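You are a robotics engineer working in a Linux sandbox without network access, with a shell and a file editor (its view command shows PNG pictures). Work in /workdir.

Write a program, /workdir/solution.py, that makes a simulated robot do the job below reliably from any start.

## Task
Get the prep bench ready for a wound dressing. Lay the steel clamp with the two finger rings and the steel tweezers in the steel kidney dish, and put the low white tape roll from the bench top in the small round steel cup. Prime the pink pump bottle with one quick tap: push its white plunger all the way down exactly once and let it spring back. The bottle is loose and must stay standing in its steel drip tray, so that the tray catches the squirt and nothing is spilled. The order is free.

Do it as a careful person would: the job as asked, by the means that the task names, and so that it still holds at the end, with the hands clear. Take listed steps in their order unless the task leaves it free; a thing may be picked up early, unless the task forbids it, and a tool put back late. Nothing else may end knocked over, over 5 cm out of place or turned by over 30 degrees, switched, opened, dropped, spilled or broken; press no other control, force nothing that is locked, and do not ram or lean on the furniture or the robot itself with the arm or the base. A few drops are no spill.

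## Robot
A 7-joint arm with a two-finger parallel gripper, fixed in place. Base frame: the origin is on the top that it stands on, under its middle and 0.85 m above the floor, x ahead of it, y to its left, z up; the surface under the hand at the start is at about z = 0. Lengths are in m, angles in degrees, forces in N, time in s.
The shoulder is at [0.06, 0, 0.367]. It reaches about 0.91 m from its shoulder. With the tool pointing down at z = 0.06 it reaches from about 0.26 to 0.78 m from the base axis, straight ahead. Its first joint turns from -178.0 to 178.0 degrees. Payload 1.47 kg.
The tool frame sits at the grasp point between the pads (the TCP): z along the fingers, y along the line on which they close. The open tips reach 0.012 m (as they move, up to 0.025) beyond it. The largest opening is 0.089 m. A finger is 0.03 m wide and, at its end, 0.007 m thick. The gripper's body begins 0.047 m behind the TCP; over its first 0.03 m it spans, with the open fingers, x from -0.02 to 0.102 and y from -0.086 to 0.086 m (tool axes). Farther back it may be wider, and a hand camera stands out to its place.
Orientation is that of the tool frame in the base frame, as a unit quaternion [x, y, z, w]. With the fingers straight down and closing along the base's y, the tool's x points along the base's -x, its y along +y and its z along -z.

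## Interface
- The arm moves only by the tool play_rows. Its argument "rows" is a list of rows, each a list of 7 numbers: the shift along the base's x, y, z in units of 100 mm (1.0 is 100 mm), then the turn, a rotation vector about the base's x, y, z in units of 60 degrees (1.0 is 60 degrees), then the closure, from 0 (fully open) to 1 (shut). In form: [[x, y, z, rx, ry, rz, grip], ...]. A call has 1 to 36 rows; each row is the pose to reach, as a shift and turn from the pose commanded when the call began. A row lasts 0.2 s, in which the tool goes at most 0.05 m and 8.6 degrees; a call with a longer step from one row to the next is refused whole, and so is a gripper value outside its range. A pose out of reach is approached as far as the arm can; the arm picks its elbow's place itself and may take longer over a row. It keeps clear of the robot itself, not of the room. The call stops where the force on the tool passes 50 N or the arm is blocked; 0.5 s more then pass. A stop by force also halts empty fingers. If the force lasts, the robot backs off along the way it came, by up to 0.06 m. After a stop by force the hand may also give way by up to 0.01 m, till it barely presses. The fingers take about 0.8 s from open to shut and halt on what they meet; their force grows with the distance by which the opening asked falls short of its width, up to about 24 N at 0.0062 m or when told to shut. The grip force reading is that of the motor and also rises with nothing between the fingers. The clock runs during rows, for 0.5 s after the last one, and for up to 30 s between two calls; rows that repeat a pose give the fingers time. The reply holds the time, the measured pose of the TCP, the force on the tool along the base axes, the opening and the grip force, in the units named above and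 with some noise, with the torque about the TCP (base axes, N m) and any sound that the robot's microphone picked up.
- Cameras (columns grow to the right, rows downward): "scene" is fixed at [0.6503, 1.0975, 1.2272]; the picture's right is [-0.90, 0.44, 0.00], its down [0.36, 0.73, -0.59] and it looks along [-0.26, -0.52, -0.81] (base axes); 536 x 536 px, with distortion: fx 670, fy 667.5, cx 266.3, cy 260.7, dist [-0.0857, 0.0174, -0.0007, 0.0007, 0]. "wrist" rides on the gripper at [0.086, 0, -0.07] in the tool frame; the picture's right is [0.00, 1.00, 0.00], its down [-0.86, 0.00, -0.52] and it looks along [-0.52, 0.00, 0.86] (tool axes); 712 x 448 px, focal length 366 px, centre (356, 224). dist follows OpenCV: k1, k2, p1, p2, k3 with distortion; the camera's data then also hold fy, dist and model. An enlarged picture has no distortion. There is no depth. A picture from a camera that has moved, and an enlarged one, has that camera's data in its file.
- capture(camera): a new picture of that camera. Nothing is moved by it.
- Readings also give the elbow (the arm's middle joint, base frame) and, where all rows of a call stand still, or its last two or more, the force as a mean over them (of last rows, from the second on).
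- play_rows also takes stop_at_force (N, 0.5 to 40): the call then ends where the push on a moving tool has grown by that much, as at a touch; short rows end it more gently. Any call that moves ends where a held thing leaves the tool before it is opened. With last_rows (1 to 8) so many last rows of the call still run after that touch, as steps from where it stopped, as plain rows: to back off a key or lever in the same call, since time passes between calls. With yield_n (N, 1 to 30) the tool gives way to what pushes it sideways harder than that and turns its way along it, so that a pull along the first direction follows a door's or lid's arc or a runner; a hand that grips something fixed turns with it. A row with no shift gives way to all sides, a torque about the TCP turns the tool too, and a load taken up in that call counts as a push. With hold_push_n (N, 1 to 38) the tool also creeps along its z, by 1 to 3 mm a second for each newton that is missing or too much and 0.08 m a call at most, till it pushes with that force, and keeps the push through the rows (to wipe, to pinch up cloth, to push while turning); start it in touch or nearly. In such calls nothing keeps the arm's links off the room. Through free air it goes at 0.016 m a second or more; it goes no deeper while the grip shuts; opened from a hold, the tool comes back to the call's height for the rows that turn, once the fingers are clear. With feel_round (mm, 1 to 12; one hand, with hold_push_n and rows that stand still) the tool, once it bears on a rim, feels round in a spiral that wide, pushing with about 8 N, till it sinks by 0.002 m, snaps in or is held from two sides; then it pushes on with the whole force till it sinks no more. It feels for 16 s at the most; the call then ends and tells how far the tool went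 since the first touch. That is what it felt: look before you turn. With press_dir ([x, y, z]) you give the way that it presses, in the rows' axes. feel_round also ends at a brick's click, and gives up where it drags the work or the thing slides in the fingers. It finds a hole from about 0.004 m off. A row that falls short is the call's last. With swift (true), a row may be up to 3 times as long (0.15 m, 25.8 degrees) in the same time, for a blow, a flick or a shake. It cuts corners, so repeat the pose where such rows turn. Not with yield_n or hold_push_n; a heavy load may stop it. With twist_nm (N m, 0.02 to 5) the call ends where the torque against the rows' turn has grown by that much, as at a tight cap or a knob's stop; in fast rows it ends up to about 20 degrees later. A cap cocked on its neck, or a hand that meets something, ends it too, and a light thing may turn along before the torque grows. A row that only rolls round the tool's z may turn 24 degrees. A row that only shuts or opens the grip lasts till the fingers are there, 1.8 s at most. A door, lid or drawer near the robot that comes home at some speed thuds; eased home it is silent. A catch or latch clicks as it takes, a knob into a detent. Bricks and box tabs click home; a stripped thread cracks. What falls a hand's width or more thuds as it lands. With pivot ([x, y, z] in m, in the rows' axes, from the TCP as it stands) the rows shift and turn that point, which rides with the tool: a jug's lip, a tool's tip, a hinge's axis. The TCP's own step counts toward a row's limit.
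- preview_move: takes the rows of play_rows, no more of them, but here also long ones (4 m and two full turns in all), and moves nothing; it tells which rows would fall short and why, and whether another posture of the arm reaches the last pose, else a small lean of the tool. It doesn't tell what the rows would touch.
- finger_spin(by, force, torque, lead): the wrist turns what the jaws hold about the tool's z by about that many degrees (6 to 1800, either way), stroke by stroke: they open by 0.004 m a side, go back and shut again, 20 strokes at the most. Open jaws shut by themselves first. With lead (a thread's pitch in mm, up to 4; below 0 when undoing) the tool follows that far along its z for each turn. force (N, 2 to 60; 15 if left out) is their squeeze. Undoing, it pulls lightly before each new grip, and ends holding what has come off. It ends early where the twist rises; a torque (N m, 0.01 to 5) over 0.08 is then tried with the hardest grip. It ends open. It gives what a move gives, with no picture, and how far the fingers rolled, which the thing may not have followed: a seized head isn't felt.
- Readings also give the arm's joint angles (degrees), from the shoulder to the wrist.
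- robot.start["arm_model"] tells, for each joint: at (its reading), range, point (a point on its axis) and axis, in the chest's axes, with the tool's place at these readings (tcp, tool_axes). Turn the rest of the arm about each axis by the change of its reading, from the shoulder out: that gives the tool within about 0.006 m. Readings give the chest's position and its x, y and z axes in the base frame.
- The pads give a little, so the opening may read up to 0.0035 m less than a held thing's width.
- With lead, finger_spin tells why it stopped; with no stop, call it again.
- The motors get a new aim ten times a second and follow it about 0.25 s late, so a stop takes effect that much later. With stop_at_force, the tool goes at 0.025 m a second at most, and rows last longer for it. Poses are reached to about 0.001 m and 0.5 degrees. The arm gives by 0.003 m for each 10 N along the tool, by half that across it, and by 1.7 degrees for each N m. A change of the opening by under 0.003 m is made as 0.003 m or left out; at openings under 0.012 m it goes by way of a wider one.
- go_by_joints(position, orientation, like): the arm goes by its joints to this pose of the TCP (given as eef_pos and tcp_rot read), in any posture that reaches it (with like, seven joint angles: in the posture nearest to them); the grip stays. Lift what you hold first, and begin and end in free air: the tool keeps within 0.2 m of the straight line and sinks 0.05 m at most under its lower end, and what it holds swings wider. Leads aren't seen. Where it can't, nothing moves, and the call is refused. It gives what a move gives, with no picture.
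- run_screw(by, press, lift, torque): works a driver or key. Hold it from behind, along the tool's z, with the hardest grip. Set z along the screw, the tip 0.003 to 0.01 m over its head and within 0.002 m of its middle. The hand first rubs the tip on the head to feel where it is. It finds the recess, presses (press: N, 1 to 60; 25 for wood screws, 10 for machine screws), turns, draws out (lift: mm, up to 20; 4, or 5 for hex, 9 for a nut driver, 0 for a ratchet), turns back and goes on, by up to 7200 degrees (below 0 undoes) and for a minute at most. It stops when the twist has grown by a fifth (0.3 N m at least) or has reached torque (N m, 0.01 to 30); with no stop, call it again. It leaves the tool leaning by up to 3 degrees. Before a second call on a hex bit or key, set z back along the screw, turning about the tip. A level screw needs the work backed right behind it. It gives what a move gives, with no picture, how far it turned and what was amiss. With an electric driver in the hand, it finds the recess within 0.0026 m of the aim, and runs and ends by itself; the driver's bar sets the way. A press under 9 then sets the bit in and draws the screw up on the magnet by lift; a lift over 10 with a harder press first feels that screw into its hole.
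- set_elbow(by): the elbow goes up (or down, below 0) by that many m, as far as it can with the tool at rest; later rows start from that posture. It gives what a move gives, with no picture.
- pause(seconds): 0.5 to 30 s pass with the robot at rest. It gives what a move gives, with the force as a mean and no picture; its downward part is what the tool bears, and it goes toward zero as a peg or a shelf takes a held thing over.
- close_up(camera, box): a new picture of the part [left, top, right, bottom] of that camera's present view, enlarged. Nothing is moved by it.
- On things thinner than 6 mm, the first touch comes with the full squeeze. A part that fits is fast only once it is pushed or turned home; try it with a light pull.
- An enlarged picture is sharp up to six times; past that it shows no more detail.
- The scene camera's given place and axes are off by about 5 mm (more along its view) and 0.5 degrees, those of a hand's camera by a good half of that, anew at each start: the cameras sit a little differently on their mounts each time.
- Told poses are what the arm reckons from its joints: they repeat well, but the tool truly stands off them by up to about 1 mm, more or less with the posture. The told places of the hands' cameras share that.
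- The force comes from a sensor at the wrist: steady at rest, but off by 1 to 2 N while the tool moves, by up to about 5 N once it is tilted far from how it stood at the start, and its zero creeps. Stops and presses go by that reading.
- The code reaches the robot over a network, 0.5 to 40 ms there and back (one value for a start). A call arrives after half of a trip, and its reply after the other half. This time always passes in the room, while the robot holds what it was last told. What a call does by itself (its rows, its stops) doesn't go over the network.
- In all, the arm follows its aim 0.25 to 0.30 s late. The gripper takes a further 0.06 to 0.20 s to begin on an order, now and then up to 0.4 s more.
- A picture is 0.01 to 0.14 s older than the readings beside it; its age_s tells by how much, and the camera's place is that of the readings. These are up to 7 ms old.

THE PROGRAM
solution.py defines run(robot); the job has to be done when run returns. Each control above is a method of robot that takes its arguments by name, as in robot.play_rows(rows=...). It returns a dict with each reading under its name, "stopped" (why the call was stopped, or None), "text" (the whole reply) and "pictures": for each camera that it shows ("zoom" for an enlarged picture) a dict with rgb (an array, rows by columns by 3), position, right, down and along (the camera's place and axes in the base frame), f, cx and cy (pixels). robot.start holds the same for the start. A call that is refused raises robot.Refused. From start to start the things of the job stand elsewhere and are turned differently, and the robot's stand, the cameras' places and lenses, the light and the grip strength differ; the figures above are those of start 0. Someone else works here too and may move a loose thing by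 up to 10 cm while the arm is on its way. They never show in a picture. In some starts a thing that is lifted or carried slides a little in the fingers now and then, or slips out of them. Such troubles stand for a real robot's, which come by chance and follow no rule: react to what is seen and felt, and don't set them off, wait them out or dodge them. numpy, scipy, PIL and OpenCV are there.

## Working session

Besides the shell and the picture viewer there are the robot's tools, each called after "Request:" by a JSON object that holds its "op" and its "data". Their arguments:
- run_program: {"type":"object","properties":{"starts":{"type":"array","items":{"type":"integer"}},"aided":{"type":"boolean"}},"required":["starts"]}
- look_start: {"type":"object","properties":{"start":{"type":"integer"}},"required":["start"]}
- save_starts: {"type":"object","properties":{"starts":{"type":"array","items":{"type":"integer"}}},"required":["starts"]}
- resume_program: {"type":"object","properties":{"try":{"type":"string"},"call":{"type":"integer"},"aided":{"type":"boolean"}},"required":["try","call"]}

Start 0 reads:
time: 0.0
eef_pos: [-0.026, 0.4072, 0.4236]
tcp_rot: [0.0, 1.0, 0.0, 0.0]
ft_force: [0.0, 0.0, 0.0]
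torque: [0.0, 0.0, 0.0]
gripper_width: 0.0889
grip_force: 0.1
joint angles: [95.0, -12.3, 6.2, 114.1, 1.4, 78.2, -79.2]
elbow: [0.055, -0.012, 0.6639]
chest position: [0.0002, -0.0, 0.3671]
chest axes: [[1.0, 0.0, 0.0], [0.0, 1.0, 0.0], [0.0, 0.0, 1.0]]
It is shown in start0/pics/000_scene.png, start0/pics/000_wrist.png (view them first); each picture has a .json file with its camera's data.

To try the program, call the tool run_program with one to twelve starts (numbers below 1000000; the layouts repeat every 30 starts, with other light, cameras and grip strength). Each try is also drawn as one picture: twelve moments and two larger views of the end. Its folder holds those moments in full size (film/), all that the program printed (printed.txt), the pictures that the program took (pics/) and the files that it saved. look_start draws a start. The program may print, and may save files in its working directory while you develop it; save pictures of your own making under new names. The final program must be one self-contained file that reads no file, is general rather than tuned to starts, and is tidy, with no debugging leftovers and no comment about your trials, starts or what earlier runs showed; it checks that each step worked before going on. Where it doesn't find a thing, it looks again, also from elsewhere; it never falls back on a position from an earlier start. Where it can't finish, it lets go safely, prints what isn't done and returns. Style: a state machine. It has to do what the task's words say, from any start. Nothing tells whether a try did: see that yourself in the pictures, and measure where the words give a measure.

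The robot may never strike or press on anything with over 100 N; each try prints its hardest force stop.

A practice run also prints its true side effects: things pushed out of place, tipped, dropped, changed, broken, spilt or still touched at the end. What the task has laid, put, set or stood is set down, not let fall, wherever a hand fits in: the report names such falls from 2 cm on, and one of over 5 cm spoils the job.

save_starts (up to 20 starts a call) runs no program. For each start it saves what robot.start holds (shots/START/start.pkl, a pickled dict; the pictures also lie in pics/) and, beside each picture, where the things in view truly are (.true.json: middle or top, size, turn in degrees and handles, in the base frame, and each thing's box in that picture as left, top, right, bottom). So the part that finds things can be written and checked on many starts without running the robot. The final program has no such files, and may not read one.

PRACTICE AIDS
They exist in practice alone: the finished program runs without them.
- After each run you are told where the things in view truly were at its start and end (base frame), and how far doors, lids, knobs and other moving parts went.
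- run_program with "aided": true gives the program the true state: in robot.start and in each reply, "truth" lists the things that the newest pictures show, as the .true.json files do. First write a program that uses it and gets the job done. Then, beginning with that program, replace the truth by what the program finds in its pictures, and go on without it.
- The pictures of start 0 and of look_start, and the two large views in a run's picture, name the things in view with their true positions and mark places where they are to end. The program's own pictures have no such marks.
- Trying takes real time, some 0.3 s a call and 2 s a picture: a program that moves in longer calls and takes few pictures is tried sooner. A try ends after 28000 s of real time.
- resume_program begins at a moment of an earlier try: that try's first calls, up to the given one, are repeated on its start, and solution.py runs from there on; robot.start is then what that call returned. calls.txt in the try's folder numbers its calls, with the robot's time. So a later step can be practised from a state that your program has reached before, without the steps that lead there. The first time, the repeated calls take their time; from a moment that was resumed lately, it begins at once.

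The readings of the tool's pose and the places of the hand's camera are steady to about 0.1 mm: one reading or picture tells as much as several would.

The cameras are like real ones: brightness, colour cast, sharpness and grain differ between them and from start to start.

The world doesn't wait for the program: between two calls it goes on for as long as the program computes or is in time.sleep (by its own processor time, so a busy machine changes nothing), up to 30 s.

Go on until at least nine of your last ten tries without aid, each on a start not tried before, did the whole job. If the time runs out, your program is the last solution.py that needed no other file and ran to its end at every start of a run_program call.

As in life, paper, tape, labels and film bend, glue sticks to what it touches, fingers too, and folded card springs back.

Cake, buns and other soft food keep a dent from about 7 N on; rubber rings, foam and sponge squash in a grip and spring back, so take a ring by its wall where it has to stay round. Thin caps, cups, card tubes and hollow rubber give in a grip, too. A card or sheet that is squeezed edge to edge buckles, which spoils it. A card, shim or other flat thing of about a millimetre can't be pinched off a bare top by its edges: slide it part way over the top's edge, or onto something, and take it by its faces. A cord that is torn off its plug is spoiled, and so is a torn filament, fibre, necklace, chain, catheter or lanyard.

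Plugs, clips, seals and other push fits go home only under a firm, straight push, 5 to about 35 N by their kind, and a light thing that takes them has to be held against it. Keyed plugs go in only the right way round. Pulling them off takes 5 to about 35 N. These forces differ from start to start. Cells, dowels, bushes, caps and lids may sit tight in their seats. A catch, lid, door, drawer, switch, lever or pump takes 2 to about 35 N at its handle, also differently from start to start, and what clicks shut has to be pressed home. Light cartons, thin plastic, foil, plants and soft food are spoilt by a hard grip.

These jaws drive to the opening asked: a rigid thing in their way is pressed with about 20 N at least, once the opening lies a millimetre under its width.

```bash
cd /workdir; ls -laR . | head -50; cat start0/pics/*.json; nproc; python3 -c "import cv2,scipy,numpy;print(cv2.__version__,scipy.__version__,numpy.__version__)"; pip list 2>/dev/null
```

```text
.:
total 16
drwxr-xr-x  4 agent agent 4096 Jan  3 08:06 .
drwxr-xr-x 22 root  root  4096 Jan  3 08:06 ..
drwxr-xr-x  2 agent agent 4096 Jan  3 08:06 pics
drwxr-xr-x  3 agent agent 4096 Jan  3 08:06 start0

./pics:
total 8
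drwxr-xr-x 2 agent agent 4096 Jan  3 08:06 .
drwxr-xr-x 4 agent agent 4096 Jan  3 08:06 ..

./start0:
total 12
drwxr-xr-x 3 agent agent 4096 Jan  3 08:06 .
drwxr-xr-x 4 agent agent 4096 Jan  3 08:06 ..
drwxr-xr-x 2 agent agent 4096 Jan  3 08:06 pics

./start0/pics:
total 876
drwxr-xr-x 2 agent agent   4096 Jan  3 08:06 .
drwxr-xr-x 3 agent agent   4096 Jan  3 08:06 ..
-rw-r--r-- 1 agent agent    277 Jan  1  1970 000_scene.json
-rw-r--r-- 1 agent agent 429670 Jan  1  1970 000_scene.png
-rw-r--r-- 1 agent agent    197 Jan  1  1970 000_wrist.json
-rw-r--r-- 1 agent agent 449720 Jan  1  1970 000_wrist.png
{"position": [0.6503, 1.0975, 1.2272], "right": [-0.8959, 0.4443, 0.0], "down": [0.3602, 0.7264, -0.5854], "along": [-0.2601, -0.5244, -0.8108], "f": 670.0, "cx": 266.3, "cy": 260.7, "fy": 667.5, "dist": [-0.0857, 0.0174, -0.0007, 0.0007, 0], "model": "radial", "age_s": 0.112}{"position": [-0.1129, 0.4073, 0.4933], "right": [-0.0006, 1.0, -0.0002], "down": [0.8562, 0.0006, 0.5167], "along": [0.5167, 0.0002, -0.8562], "f": 365.5, "cx": 356.0, "cy": 224.0, "age_s": 0.096}2
4.12.0 1.16.1 2.3.5
```

View /workdir/start0/pics/000_scene.png

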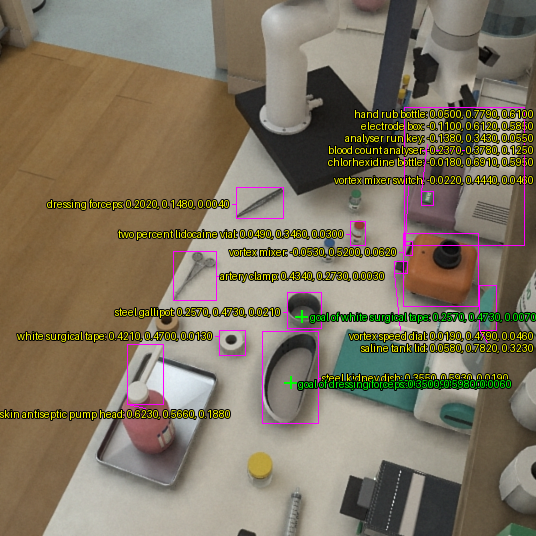

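View /workdir/start0/pics/000_wrist.png

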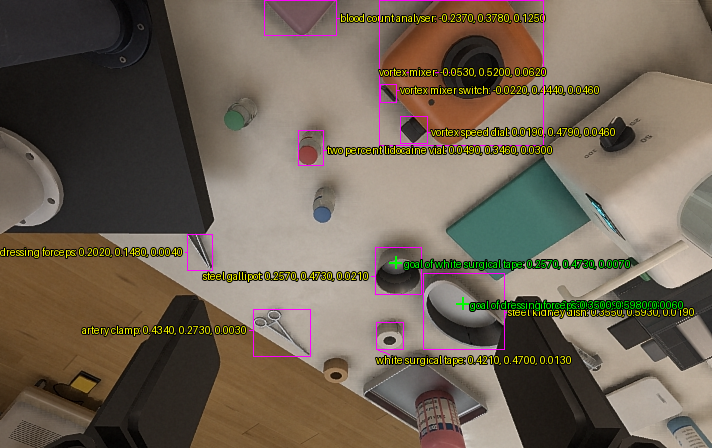

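Request:
{"op": "save_starts", "data": {"starts": [0,1,2,3,4,5,6,7,8,9,10,11,12,13,14,15,16,17,18,19]}}

```text
shots/0: start.pkl, pics/000_scene.true.json, pics/000_wrist.true.json
shots/1: start.pkl, pics/000_scene.true.json, pics/000_wrist.true.json
shots/2: start.pkl, pics/000_scene.true.json, pics/000_wrist.true.json
shots/3: start.pkl, pics/000_scene.true.json, pics/000_wrist.true.json
shots/4: start.pkl, pics/000_scene.true.json, pics/000_wrist.true.json
shots/5: start.pkl, pics/000_scene.true.json, pics/000_wrist.true.json
shots/6: start.pkl, pics/000_scene.true.json, pics/000_wrist.true.json
shots/7: start.pkl, pics/000_scene.true.json, pics/000_wrist.true.json
shots/8: start.pkl, pics/000_scene.true.json, pics/000_wrist.true.json
shots/9: start.pkl, pics/000_scene.true.json, pics/000_wrist.true.json
shots/10: start.pkl, pics/000_scene.true.json, pics/000_wrist.true.json
shots/11: start.pkl, pics/000_scene.true.json, pics/000_wrist.true.json
shots/12: start.pkl, pics/000_scene.true.json, pics/000_wrist.true.json
shots/13: start.pkl, pics/000_scene.true.json, pics/000_wrist.true.json
shots/14: start.pkl, pics/000_scene.true.json, pics/000_wrist.true.json
shots/15: start.pkl, pics/000_scene.true.json, pics/000_wrist.true.json
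shots/16: start.pkl, pics/000_scene.true.json, pics/000_wrist.true.json
shots/17: start.pkl, pics/000_scene.true.json, pics/000_wrist.true.json
shots/18: start.pkl, pics/000_scene.true.json, pics/000_wrist.true.json
shots/19: start.pkl, pics/000_scene.true.json, pics/000_wrist.true.json
```

```bash
cd /workdir; mkdir -p dev; cat > dev/summ.py <<'E'
import pickle,json,sys,glob,os
import numpy as np
names=['artery clamp','dressing forceps','steel kidney dish','white surgical tape','steel gallipot','skin antiseptic pump head']
allnames={}
for s in sorted(int(os.path.basename(p)) for p in glob.glob('shots/*')):
    d=pickle.load(open(f'shots/{s}/start.pkl','rb'))
    T={}
    for c in('wrist','scene'):
        for t in json.load(open(f'shots/{s}/pics/000_{c}.true.json'))['things']: T[t['name']]=t
    sc=d['pictures']['scene']
    print('==',s,d['eef_pos'],d['tcp_rot'],d['joint angles'],'cam',sc['position'],sc['along'],sc['f'],sc['rgb'].shape,d['chest position'],d['pictures']['wrist']['f'])
    for n in names:
        t=T.get(n)
        if t: print('   ',n,t['centre'],t.get('size'),t.get('yaw'),t.get('handles',''),t.get('shut_open',''),t.get('foot_top_z',''))
        else: print('   ',n,None)
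    for n in T: allnames[n]=allnames.get(n,0)+1
print(allnames)
E
python3 dev/summ.py
python3 -c "
import cv2,numpy as np
for k in range(0,20,6):
    ims=[cv2.imread(f'shots/{s}/pics/000_scene.png') for s in range(k,min(k+6,20))]
    ims=[cv2.resize(i,(536,536)) for i in ims]
    while len(ims)<6: ims.append(ims[0]*0)
    cv2.imwrite(f'dev/m{k}.png',np.vstack([np.hstack(ims[:3]),np.hstack(ims[3:])]))
"
```

```text
== 0 [-0.026, 0.4072, 0.4236] [0.0, 1.0, 0.0, 0.0] [95.0, -12.3, 6.2, 114.1, 1.4, 78.2, -79.2] cam [0.6503 1.0975 1.2272] [-0.2601 -0.5244 -0.8108] 670.0 (536, 536, 3) [0.0002, -0.0, 0.3671] 365.5
    artery clamp [0.434, 0.273, 0.003] [0.134, 0.06, 0.006] 34.0   [0.0, 0.006]
    dressing forceps [0.202, 0.148, 0.004] [0.14, 0.015, 0.008] -168.0   [0.0, 0.008]
    steel kidney dish [0.355, 0.593, 0.019] [0.204, 0.087, 0.038] 47.0   [0.0, 0.038]
    white surgical tape [0.421, 0.47, 0.013] [0.048, 0.048, 0.025] -149.0   [0.0, 0.025]
    steel gallipot [0.257, 0.473, 0.021] [0.072, 0.068, 0.043] 128.0   [0.0, 0.043]
    skin antiseptic pump head [0.623, 0.566, 0.188] None None [[0.636, 0.58, 0.198]] [0.0, 0.018] 
== 1 [0.3415, 0.3137, 0.4898] [-0.001, 1.0, 0.0, 0.0] [39.3, -9.9, 7.8, 100.7, 1.3, 89.1, -133.1] cam [0.8709 0.58   0.9254] [-0.5428 -0.2131 -0.8124] 606.2 (536, 536, 3) [0.0001, 0.0001, 0.367] 365.5
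    artery clamp [0.398, 0.456, 0.003] [0.134, 0.06, 0.006] 44.0   [0.0, 0.006]
    dressing forceps [0.22, 0.349, 0.004] [0.14, 0.015, 0.008] 24.0   [0.0, 0.008]
    steel kidney dish [0.365, 0.571, 0.019] [0.204, 0.087, 0.038] 43.0   [0.0, 0.038]
    white surgical tape [0.291, 0.227, 0.013] [0.048, 0.048, 0.025] -46.0   [0.0, 0.025]
    steel gallipot [0.094, 0.445, 0.021] [0.072, 0.068, 0.043] -39.0   [0.0, 0.043]
    skin antiseptic pump head [0.623, 0.566, 0.188] None None [[0.636, 0.58, 0.198]] [0.0, 0.018] 
== 2 [0.3678, -0.1372, 0.4837] [-0.001, 1.0, 0.001, 0.001] [-38.8, -26.7, 10.6, 116.2, 4.9, 90.1, 150.6] cam [ 0.8458 -0.4744  0.8819] [-0.3358  0.5818 -0.7408] 440.6 (536, 536, 3) [0.0, -0.0001, 0.3668] 365.5
    artery clamp [0.353, -0.038, 0.003] [0.134, 0.06, 0.006] -70.0   [0.0, 0.006]
    dressing forceps [0.263, 0.047, 0.004] [0.14, 0.015, 0.008] -84.0   [0.0, 0.008]
    steel kidney dish [0.681, 0.187, 0.019] [0.204, 0.087, 0.038] -165.0   [0.0, 0.038]
    white surgical tape [0.54, 0.07, 0.013] [0.048, 0.048, 0.025] -67.0   [0.0, 0.025]
    steel gallipot [0.453, 0.202, 0.021] [0.072, 0.068, 0.043] -10.0   [0.0, 0.043]
    skin antiseptic pump head [0.841, 0.01, 0.188] None None [[0.86, 0.01, 0.198]] [0.0, 0.018] 
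== 3 [0.3917, 0.3182, 0.3858] [0.0, 1.0, 0.0, 0.001] [35.6, -3.7, 8.0, 111.4, 0.5, 72.2, -136.6] cam [ 0.8281 -0.1767  0.7713] [-0.4987  0.6155 -0.6103] 447.7 (536, 536, 3) [-0.0001, -0.0001, 0.367] 365.5
    artery clamp [0.322, 0.281, 0.003] [0.134, 0.06, 0.006] 68.0   [0.0, 0.006]
    dressing forceps [0.444, 0.308, 0.004] [0.14, 0.015, 0.008] 137.0   [0.0, 0.008]
    steel kidney dish [0.307, 0.444, 0.019] [0.204, 0.087, 0.038] -144.0   [0.0, 0.038]
    white surgical tape [0.493, 0.444, 0.013] [0.048, 0.048, 0.025] 102.0   [0.0, 0.025]
    steel gallipot [0.166, 0.236, 0.021] [0.072, 0.068, 0.043] -83.0   [0.0, 0.043]
    skin antiseptic pump head [0.623, 0.566, 0.188] None None [[0.636, 0.58, 0.198]] [0.0, 0.018] 
== 4 [0.3703, 0.1263, 0.424] [0.0, 1.0, 0.0, -0.001] [66.4, -35.0, -32.6, 126.7, -18.0, 84.2, -139.3] cam [-0.2582  0.3374  0.9731] [ 0.6545  0.005  -0.7561] 512.1 (536, 536, 3) [0.0001, -0.0, 0.3669] 365.5
    artery clamp [0.183, 0.239, 0.003] [0.134, 0.06, 0.006] -87.0   [0.0, 0.006]
    dressing forceps [0.286, 0.311, 0.004] [0.14, 0.015, 0.008] 166.0   [0.0, 0.008]
    steel kidney dish [0.339, 0.564, 0.019] [0.204, 0.087, 0.038] 38.0   [0.0, 0.038]
    white surgical tape [0.38, 0.407, 0.013] [0.048, 0.048, 0.025] -6.0   [0.0, 0.025]
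    steel gallipot [0.2, 0.412, 0.021] [0.072, 0.068, 0.043] -71.0   [0.0, 0.043]
    skin antiseptic pump head [0.623, 0.566, 0.188] None None [[0.636, 0.58, 0.198]] [0.0, 0.018] 
== 5 [0.2711, 0.3531, 0.4159] [0.0, 1.0, 0.0, 0.0] [51.0, -13.3, 7.2, 116.2, 1.7, 77.0, -122.4] cam [ 0.4914 -0.1229  0.8591] [-0.1444  0.6801 -0.7188] 564.2 (536, 536, 3) [-0.0001, 0.0, 0.3672] 365.5
    artery clamp [0.355, 0.319, 0.003] [0.134, 0.06, 0.006] 179.0   [0.0, 0.006]
    dressing forceps [0.345, 0.441, 0.004] [0.14, 0.015, 0.008] 48.0   [0.0, 0.008]
    steel kidney dish [0.273, 0.574, 0.019] [0.204, 0.087, 0.038] -134.0   [0.0, 0.038]
    white surgical tape [0.293, 0.464, 0.013] [0.048, 0.048, 0.025] -40.0   [0.0, 0.025]
    steel gallipot [0.167, 0.351, 0.021] [0.072, 0.068, 0.043] 127.0   [0.0, 0.043]
    skin antiseptic pump head [0.587, 0.602, 0.188] None None [[0.601, 0.615, 0.198]] [0.0, 0.018] 
== 6 [0.3246, 0.2395, 0.4758] [-0.001, 1.0, -0.001, -0.001] [42.7, -22.5, -0.4, 114.6, -0.2, 88.0, -137.7] cam [1.0138 0.0615 1.2345] [-0.5315  0.236  -0.8135] 567.6 (536, 536, 3) [-0.0002, -0.0, 0.3671] 365.5
    artery clamp [0.24, 0.167, 0.003] [0.134, 0.06, 0.006] -113.0   [0.0, 0.006]
    dressing forceps [0.148, 0.282, 0.004] [0.14, 0.015, 0.008] 65.0   [0.0, 0.008]
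    steel kidney dish [0.39, 0.611, 0.019] [0.204, 0.087, 0.038] -119.0   [0.0, 0.038]
    white surgical tape [0.427, 0.468, 0.013] [0.048, 0.048, 0.025] -166.0   [0.0, 0.025]
    steel gallipot [0.071, 0.454, 0.021] [0.072, 0.068, 0.043] -56.0   [0.0, 0.043]
    skin antiseptic pump head [0.623, 0.566, 0.188] None None [[0.636, 0.58, 0.198]] [0.0, 0.018] 
== 7 [0.3733, 0.3452, 0.4481] [0.0, 1.0, 0.0, 0.0] [42.4, -2.3, 5.3, 99.7, 0.2, 82.6, -132.4] cam [0.9279 0.9387 1.03  ] [-0.3672 -0.4399 -0.8196] 392.0 (536, 536, 3) [0.0, -0.0002, 0.3669] 365.5
    artery clamp [0.729, 0.844, 0.003] [0.134, 0.06, 0.006] -103.0   [0.0, 0.006]
    dressing forceps [0.567, 0.566, 0.004] [0.14, 0.015, 0.008] 74.0   [0.0, 0.008]
    steel kidney dish [0.531, 0.405, 0.019] [0.204, 0.087, 0.038] 128.0   [0.0, 0.038]
    white surgical tape [0.567, 0.721, 0.013] [0.048, 0.048, 0.025] 19.0   [0.0, 0.025]
    steel gallipot [0.693, 0.461, 0.021] [0.072, 0.068, 0.043] 114.0   [0.0, 0.043]
    skin antiseptic pump head [0.296, 0.353, 0.188] None None [[0.283, 0.339, 0.198]] [0.0, 0.018] 
== 8 [0.1756, 0.3702, 0.4437] [0.0, 1.0, 0.0, 0.0] [65.2, -17.7, 6.2, 115.6, 1.9, 81.9, -109.2] cam [ 0.7276 -0.0664  0.9222] [-0.3945  0.4965 -0.7732] 419.0 (536, 536, 3) [0.0001, 0.0, 0.3671] 365.5
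    artery clamp [0.381, 0.463, 0.003] [0.134, 0.06, 0.006] -141.0   [0.0, 0.006]
    dressing forceps [0.465, 0.322, 0.004] [0.14, 0.015, 0.008] 146.0   [0.0, 0.008]
    steel kidney dish [0.355, 0.593, 0.019] [0.204, 0.087, 0.038] 47.0   [0.0, 0.038]
    white surgical tape [0.32, 0.227, 0.013] [0.048, 0.048, 0.025] -102.0   [0.0, 0.025]
    steel gallipot [0.256, 0.297, 0.021] [0.072, 0.068, 0.043] 22.0   [0.0, 0.043]
    skin antiseptic pump head [0.623, 0.566, 0.188] None None [[0.636, 0.58, 0.198]] [0.0, 0.018] 
== 9 [0.3645, 0.1434, 0.4379] [-0.001, 1.0, 0.0, 0.0] [68.6, -34.0, -31.5, 124.1, -17.0, 86.0, -137.1] cam [0.9063 0.3948 0.9359] [-0.5606  0.0048 -0.828 ] 552.9 (536, 536, 3) [-0.0001, 0.0001, 0.3671] 365.5
    artery clamp [0.175, 0.105, 0.003] [0.134, 0.06, 0.006] 40.0   [0.0, 0.006]
    dressing forceps [0.137, 0.255, 0.004] [0.14, 0.015, 0.008] -157.0   [0.0, 0.008]
    steel kidney dish [0.389, 0.602, 0.019] [0.204, 0.087, 0.038] 69.0   [0.0, 0.038]
    white surgical tape [0.343, 0.427, 0.013] [0.048, 0.048, 0.025] -67.0   [0.0, 0.025]
    steel gallipot [0.301, 0.318, 0.021] [0.072, 0.068, 0.043] 142.0   [0.0, 0.043]
    skin antiseptic pump head [0.623, 0.566, 0.188] None None [[0.636, 0.58, 0.198]] [0.0, 0.018] 
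== 10 [0.3681, 0.132, 0.3799] [0.0, 1.0, -0.001, -0.001] [65.2, -34.5, -33.2, 133.8, -18.6, 77.0, -138.8] cam [0.9941 0.9898 1.0928] [-0.5063 -0.4621 -0.7281] 670.0 (536, 536, 3) [0.0, -0.0, 0.3671] 365.5
    artery clamp [0.218, 0.356, 0.003] [0.134, 0.06, 0.006] 113.0   [0.0, 0.006]
    dressing forceps [0.387, 0.369, 0.004] [0.14, 0.015, 0.008] -135.0   [0.0, 0.008]
    steel kidney dish [0.332, 0.638, 0.019] [0.204, 0.087, 0.038] -138.0   [0.0, 0.038]
    white surgical tape [0.343, 0.494, 0.013] [0.048, 0.048, 0.025] -71.0   [0.0, 0.025]
    steel gallipot [0.232, 0.504, 0.021] [0.072, 0.068, 0.043] -130.0   [0.0, 0.043]
    skin antiseptic pump head [0.587, 0.602, 0.188] None None [[0.601, 0.615, 0.198]] [0.0, 0.018] 
== 11 [0.1931, 0.3791, 0.4326] [0.002, 1.0, 0.0, -0.001] [62.4, -15.1, 7.0, 115.1, 2.0, 79.9, -111.0] cam [0.9604 0.7769 0.7398] [-0.7059 -0.3755 -0.6005] 627.1 (536, 536, 3) [0.0001, 0.0001, 0.367] 365.5
    artery clamp [0.189, 0.189, 0.003] [0.134, 0.06, 0.006] -35.0   [0.0, 0.006]
    dressing forceps [0.427, 0.272, 0.004] [0.14, 0.015, 0.008] -139.0   [0.0, 0.008]
    steel kidney dish [0.268, 0.5, 0.019] [0.204, 0.087, 0.038] 51.0   [0.0, 0.038]
    white surgical tape [0.405, 0.473, 0.013] [0.048, 0.048, 0.025] -81.0   [0.0, 0.025]
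    steel gallipot [0.083, 0.563, 0.021] [0.072, 0.068, 0.043] -44.0   [0.0, 0.043]
    skin antiseptic pump head [0.623, 0.566, 0.188] None None [[0.636, 0.58, 0.198]] [0.0, 0.018] 
== 12 [0.197, -0.4193, 0.3859] [-0.001, 1.0, 0.001, 0.0] [-74.5, -7.1, 2.4, 115.0, 0.3, 72.2, 107.7] cam [ 0.7629 -0.8501  0.7999] [-0.423   0.5725 -0.7024] 637.1 (536, 536, 3) [-0.0, -0.0, 0.3669] 365.5
    artery clamp [0.212, -0.051, 0.003] [0.134, 0.06, 0.006] 169.0   [0.0, 0.006]
    dressing forceps [0.329, -0.315, 0.004] [0.14, 0.015, 0.008] -104.0   [0.0, 0.008]
    steel kidney dish [0.6, -0.313, 0.019] [0.204, 0.087, 0.038] 121.0   [0.0, 0.038]
    white surgical tape [0.228, -0.28, 0.013] [0.048, 0.048, 0.025] -21.0   [0.0, 0.025]
    steel gallipot [0.479, -0.151, 0.021] [0.072, 0.068, 0.043] 20.0   [0.0, 0.043]
    skin antiseptic pump head [0.566, -0.552, 0.188] None None [[0.58, -0.566, 0.198]] [0.0, 0.018] 
== 13 [0.3167, -0.0471, 0.4724] [0.0, 1.0, 0.0, 0.0] [-77.2, -57.6, 32.9, 125.3, 28.5, 105.6, 130.3] cam [ 0.7826 -0.3385  0.9711] [-0.3375  0.4162 -0.8443] 447.0 (536, 536, 3) [0.0001, 0.0001, 0.3671] 365.5
    artery clamp [0.197, -0.006, 0.003] [0.134, 0.06, 0.006] -119.0   [0.0, 0.006]
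    dressing forceps [0.389, 0.098, 0.004] [0.14, 0.015, 0.008] -33.0   [0.0, 0.008]
    steel kidney dish [0.728, 0.255, 0.019] [0.204, 0.087, 0.038] 96.0   [0.0, 0.038]
    white surgical tape [0.364, 0.015, 0.013] [0.048, 0.048, 0.025] -84.0   [0.0, 0.025]
    steel gallipot [0.312, 0.314, 0.021] [0.072, 0.068, 0.043] -49.0   [0.0, 0.043]
    skin antiseptic pump head [0.791, 0.01, 0.188] None None [[0.81, 0.01, 0.198]] [0.0, 0.018] 
== 14 [0.2366, 0.4201, 0.4669] [0.0, 1.0, 0.0, 0.0] [61.5, -3.9, 5.4, 98.4, 0.4, 85.6, -113.1] cam [0.6269 0.9696 0.7869] [-0.3078 -0.6772 -0.6684] 670.0 (536, 536, 3) [0.0001, -0.0, 0.3669] 365.5
    artery clamp [0.257, 0.206, 0.003] [0.134, 0.06, 0.006] -171.0   [0.0, 0.006]
    dressing forceps [0.368, 0.306, 0.004] [0.14, 0.015, 0.008] 8.0   [0.0, 0.008]
    steel kidney dish [0.297, 0.519, 0.019] [0.204, 0.087, 0.038] -136.0   [0.0, 0.038]
    white surgical tape [0.317, 0.404, 0.013] [0.048, 0.048, 0.025] -2.0   [0.0, 0.025]
    steel gallipot [0.153, 0.378, 0.021] [0.072, 0.068, 0.043] 49.0   [0.0, 0.043]
    skin antiseptic pump head [0.552, 0.566, 0.188] None None [[0.565, 0.58, 0.198]] [0.0, 0.018] 
== 15 [0.4422, 0.196, 0.4527] [0.0, 1.0, 0.001, 0.001] [64.7, -11.6, -33.3, 106.5, -6.3, 83.2, -147.3] cam [1.2758 0.977  0.7383] [-0.6661 -0.4466 -0.5974] 431.2 (536, 536, 3) [-0.0, 0.0, 0.3671] 365.5
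    artery clamp [0.816, 0.82, 0.003] [0.134, 0.06, 0.006] 172.0   [0.0, 0.006]
    dressing forceps [0.738, 0.765, 0.004] [0.14, 0.015, 0.008] 143.0   [0.0, 0.008]
    steel kidney dish [0.531, 0.446, 0.019] [0.204, 0.087, 0.038] -73.0   [0.0, 0.038]
    white surgical tape [0.657, 0.709, 0.013] [0.048, 0.048, 0.025] 155.0   [0.0, 0.025]
    steel gallipot [0.774, 0.45, 0.021] [0.072, 0.068, 0.043] 167.0   [0.0, 0.043]
    skin antiseptic pump head [0.296, 0.353, 0.188] None None [[0.283, 0.339, 0.198]] [0.0, 0.018] 
== 16 [0.3398, 0.1141, 0.4872] [-0.001, 1.0, 0.0, 0.0] [65.7, -38.7, -27.2, 119.3, -16.7, 95.9, -138.0] cam [1.1597 0.024  1.0672] [-0.6587  0.2991 -0.6904] 670.0 (536, 536, 3) [-0.0, -0.0002, 0.3668] 365.5
    artery clamp [0.112, 0.151, 0.003] [0.134, 0.06, 0.006] 113.0   [0.0, 0.006]
    dressing forceps [0.341, 0.289, 0.004] [0.14, 0.015, 0.008] 107.0   [0.0, 0.008]
    steel kidney dish [0.351, 0.555, 0.019] [0.204, 0.087, 0.038] -104.0   [0.0, 0.038]
    white surgical tape [0.215, 0.334, 0.013] [0.048, 0.048, 0.025] -55.0   [0.0, 0.025]
    steel gallipot [0.208, 0.443, 0.021] [0.072, 0.068, 0.043] 57.0   [0.0, 0.043]
    skin antiseptic pump head [0.587, 0.531, 0.188] None None [[0.601, 0.545, 0.198]] [0.0, 0.018] 
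== 17 [0.0774, 0.3684, 0.4258] [0.0, 1.0, 0.0, 0.0] [80.5, -21.5, 5.6, 121.9, 2.1, 79.6, -94.7] cam [0.8452 0.5277 0.9034] [-0.6259 -0.1422 -0.7668] 583.2 (536, 536, 3) [0.0001, -0.0, 0.3671] 365.5
    artery clamp [0.193, 0.214, 0.003] [0.134, 0.06, 0.006] 33.0   [0.0, 0.006]
    dressing forceps [0.097, 0.269, 0.004] [0.14, 0.015, 0.008] -116.0   [0.0, 0.008]
    steel kidney dish [0.285, 0.593, 0.019] [0.204, 0.087, 0.038] 47.0   [0.0, 0.038]
    white surgical tape [0.318, 0.489, 0.013] [0.048, 0.048, 0.025] 162.0   [0.0, 0.025]
    steel gallipot [-0.004, 0.431, 0.021] [0.072, 0.068, 0.043] 57.0   [0.0, 0.043]
    skin antiseptic pump head [0.552, 0.566, 0.188] None None [[0.566, 0.58, 0.198]] [0.0, 0.018] 
== 18 [0.4704, 0.2532, 0.3925] [0.0, 1.0, 0.0, 0.0] [24.9, 0.6, 6.8, 105.5, 0.0, 73.9, -148.3] cam [ 0.4273 -0.6368  0.8265] [ 0.0976  0.7483 -0.6561] 431.0 (536, 536, 3) [-0.0, 0.0001, 0.3669] 365.5
    artery clamp [0.267, -0.004, 0.003] [0.134, 0.06, 0.006] -101.0   [0.0, 0.006]
    dressing forceps [0.518, 0.016, 0.004] [0.14, 0.015, 0.008] -78.0   [0.0, 0.008]
    steel kidney dish [0.621, 0.186, 0.019] [0.204, 0.087, 0.038] 22.0   [0.0, 0.038]
    white surgical tape [0.398, -0.075, 0.013] [0.048, 0.048, 0.025] -40.0   [0.0, 0.025]
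    steel gallipot [0.404, 0.291, 0.021] [0.072, 0.068, 0.043] -109.0   [0.0, 0.043]
    skin antiseptic pump head [0.841, 0.01, 0.188] None None [[0.86, 0.01, 0.198]] [0.0, 0.018] 
== 19 [0.3592, 0.3953, 0.422] [0.0, 1.0, 0.0, 0.0] [45.9, 3.2, 7.1, 97.6, -0.4, 79.2, -126.8] cam [0.5962 0.8698 0.9429] [-0.2868 -0.55   -0.7844] 666.2 (536, 536, 3) [-0.0001, 0.0, 0.367] 365.5
    artery clamp [0.22, 0.249, 0.003] [0.134, 0.06, 0.006] 138.0   [0.0, 0.006]
    dressing forceps [0.298, 0.348, 0.004] [0.14, 0.015, 0.008] 58.0   [0.0, 0.008]
    steel kidney dish [0.259, 0.484, 0.019] [0.204, 0.087, 0.038] 24.0   [0.0, 0.038]
    white surgical tape [0.45, 0.403, 0.013] [0.048, 0.048, 0.025] -170.0   [0.0, 0.025]
    steel gallipot [0.035, 0.406, 0.021] [0.072, 0.068, 0.043] 34.0   [0.0, 0.043]
    skin antiseptic pump head [0.587, 0.531, 0.188] None None [[0.601, 0.545, 0.198]] [0.0, 0.018] 
{'artery clamp': 20, 'steel kidney dish': 20, 'dressing forceps': 20, 'white surgical tape': 20, 'steel gallipot': 20, 'skin antiseptic pump head': 20, 'electrode box': 4, 'chlorhexidine bottle': 5, 'vortex mixer switch': 5, 'vortex speed dial': 5, 'blood count analyser': 1, 'analyser run key': 1, 'vortex mixer': 1, 'saline tank lid': 6, 'two percent lidocaine vial': 5, 'hand rub bottle': 2, 'beige surgical tape': 3, 'one percent lidocaine vial': 6, 'skin antiseptic pump': 2, 'specimen pot cap': 2, 'steel instrument tray': 1, 'formalin pot': 1, 'label roll': 1, 'surface wipe tub': 1, 'dermatoscope': 1, 'specimen pot': 1, 'dosing pump start key': 2, 'cefazolin vial': 1, 'dosing pump volume dial': 1}
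```

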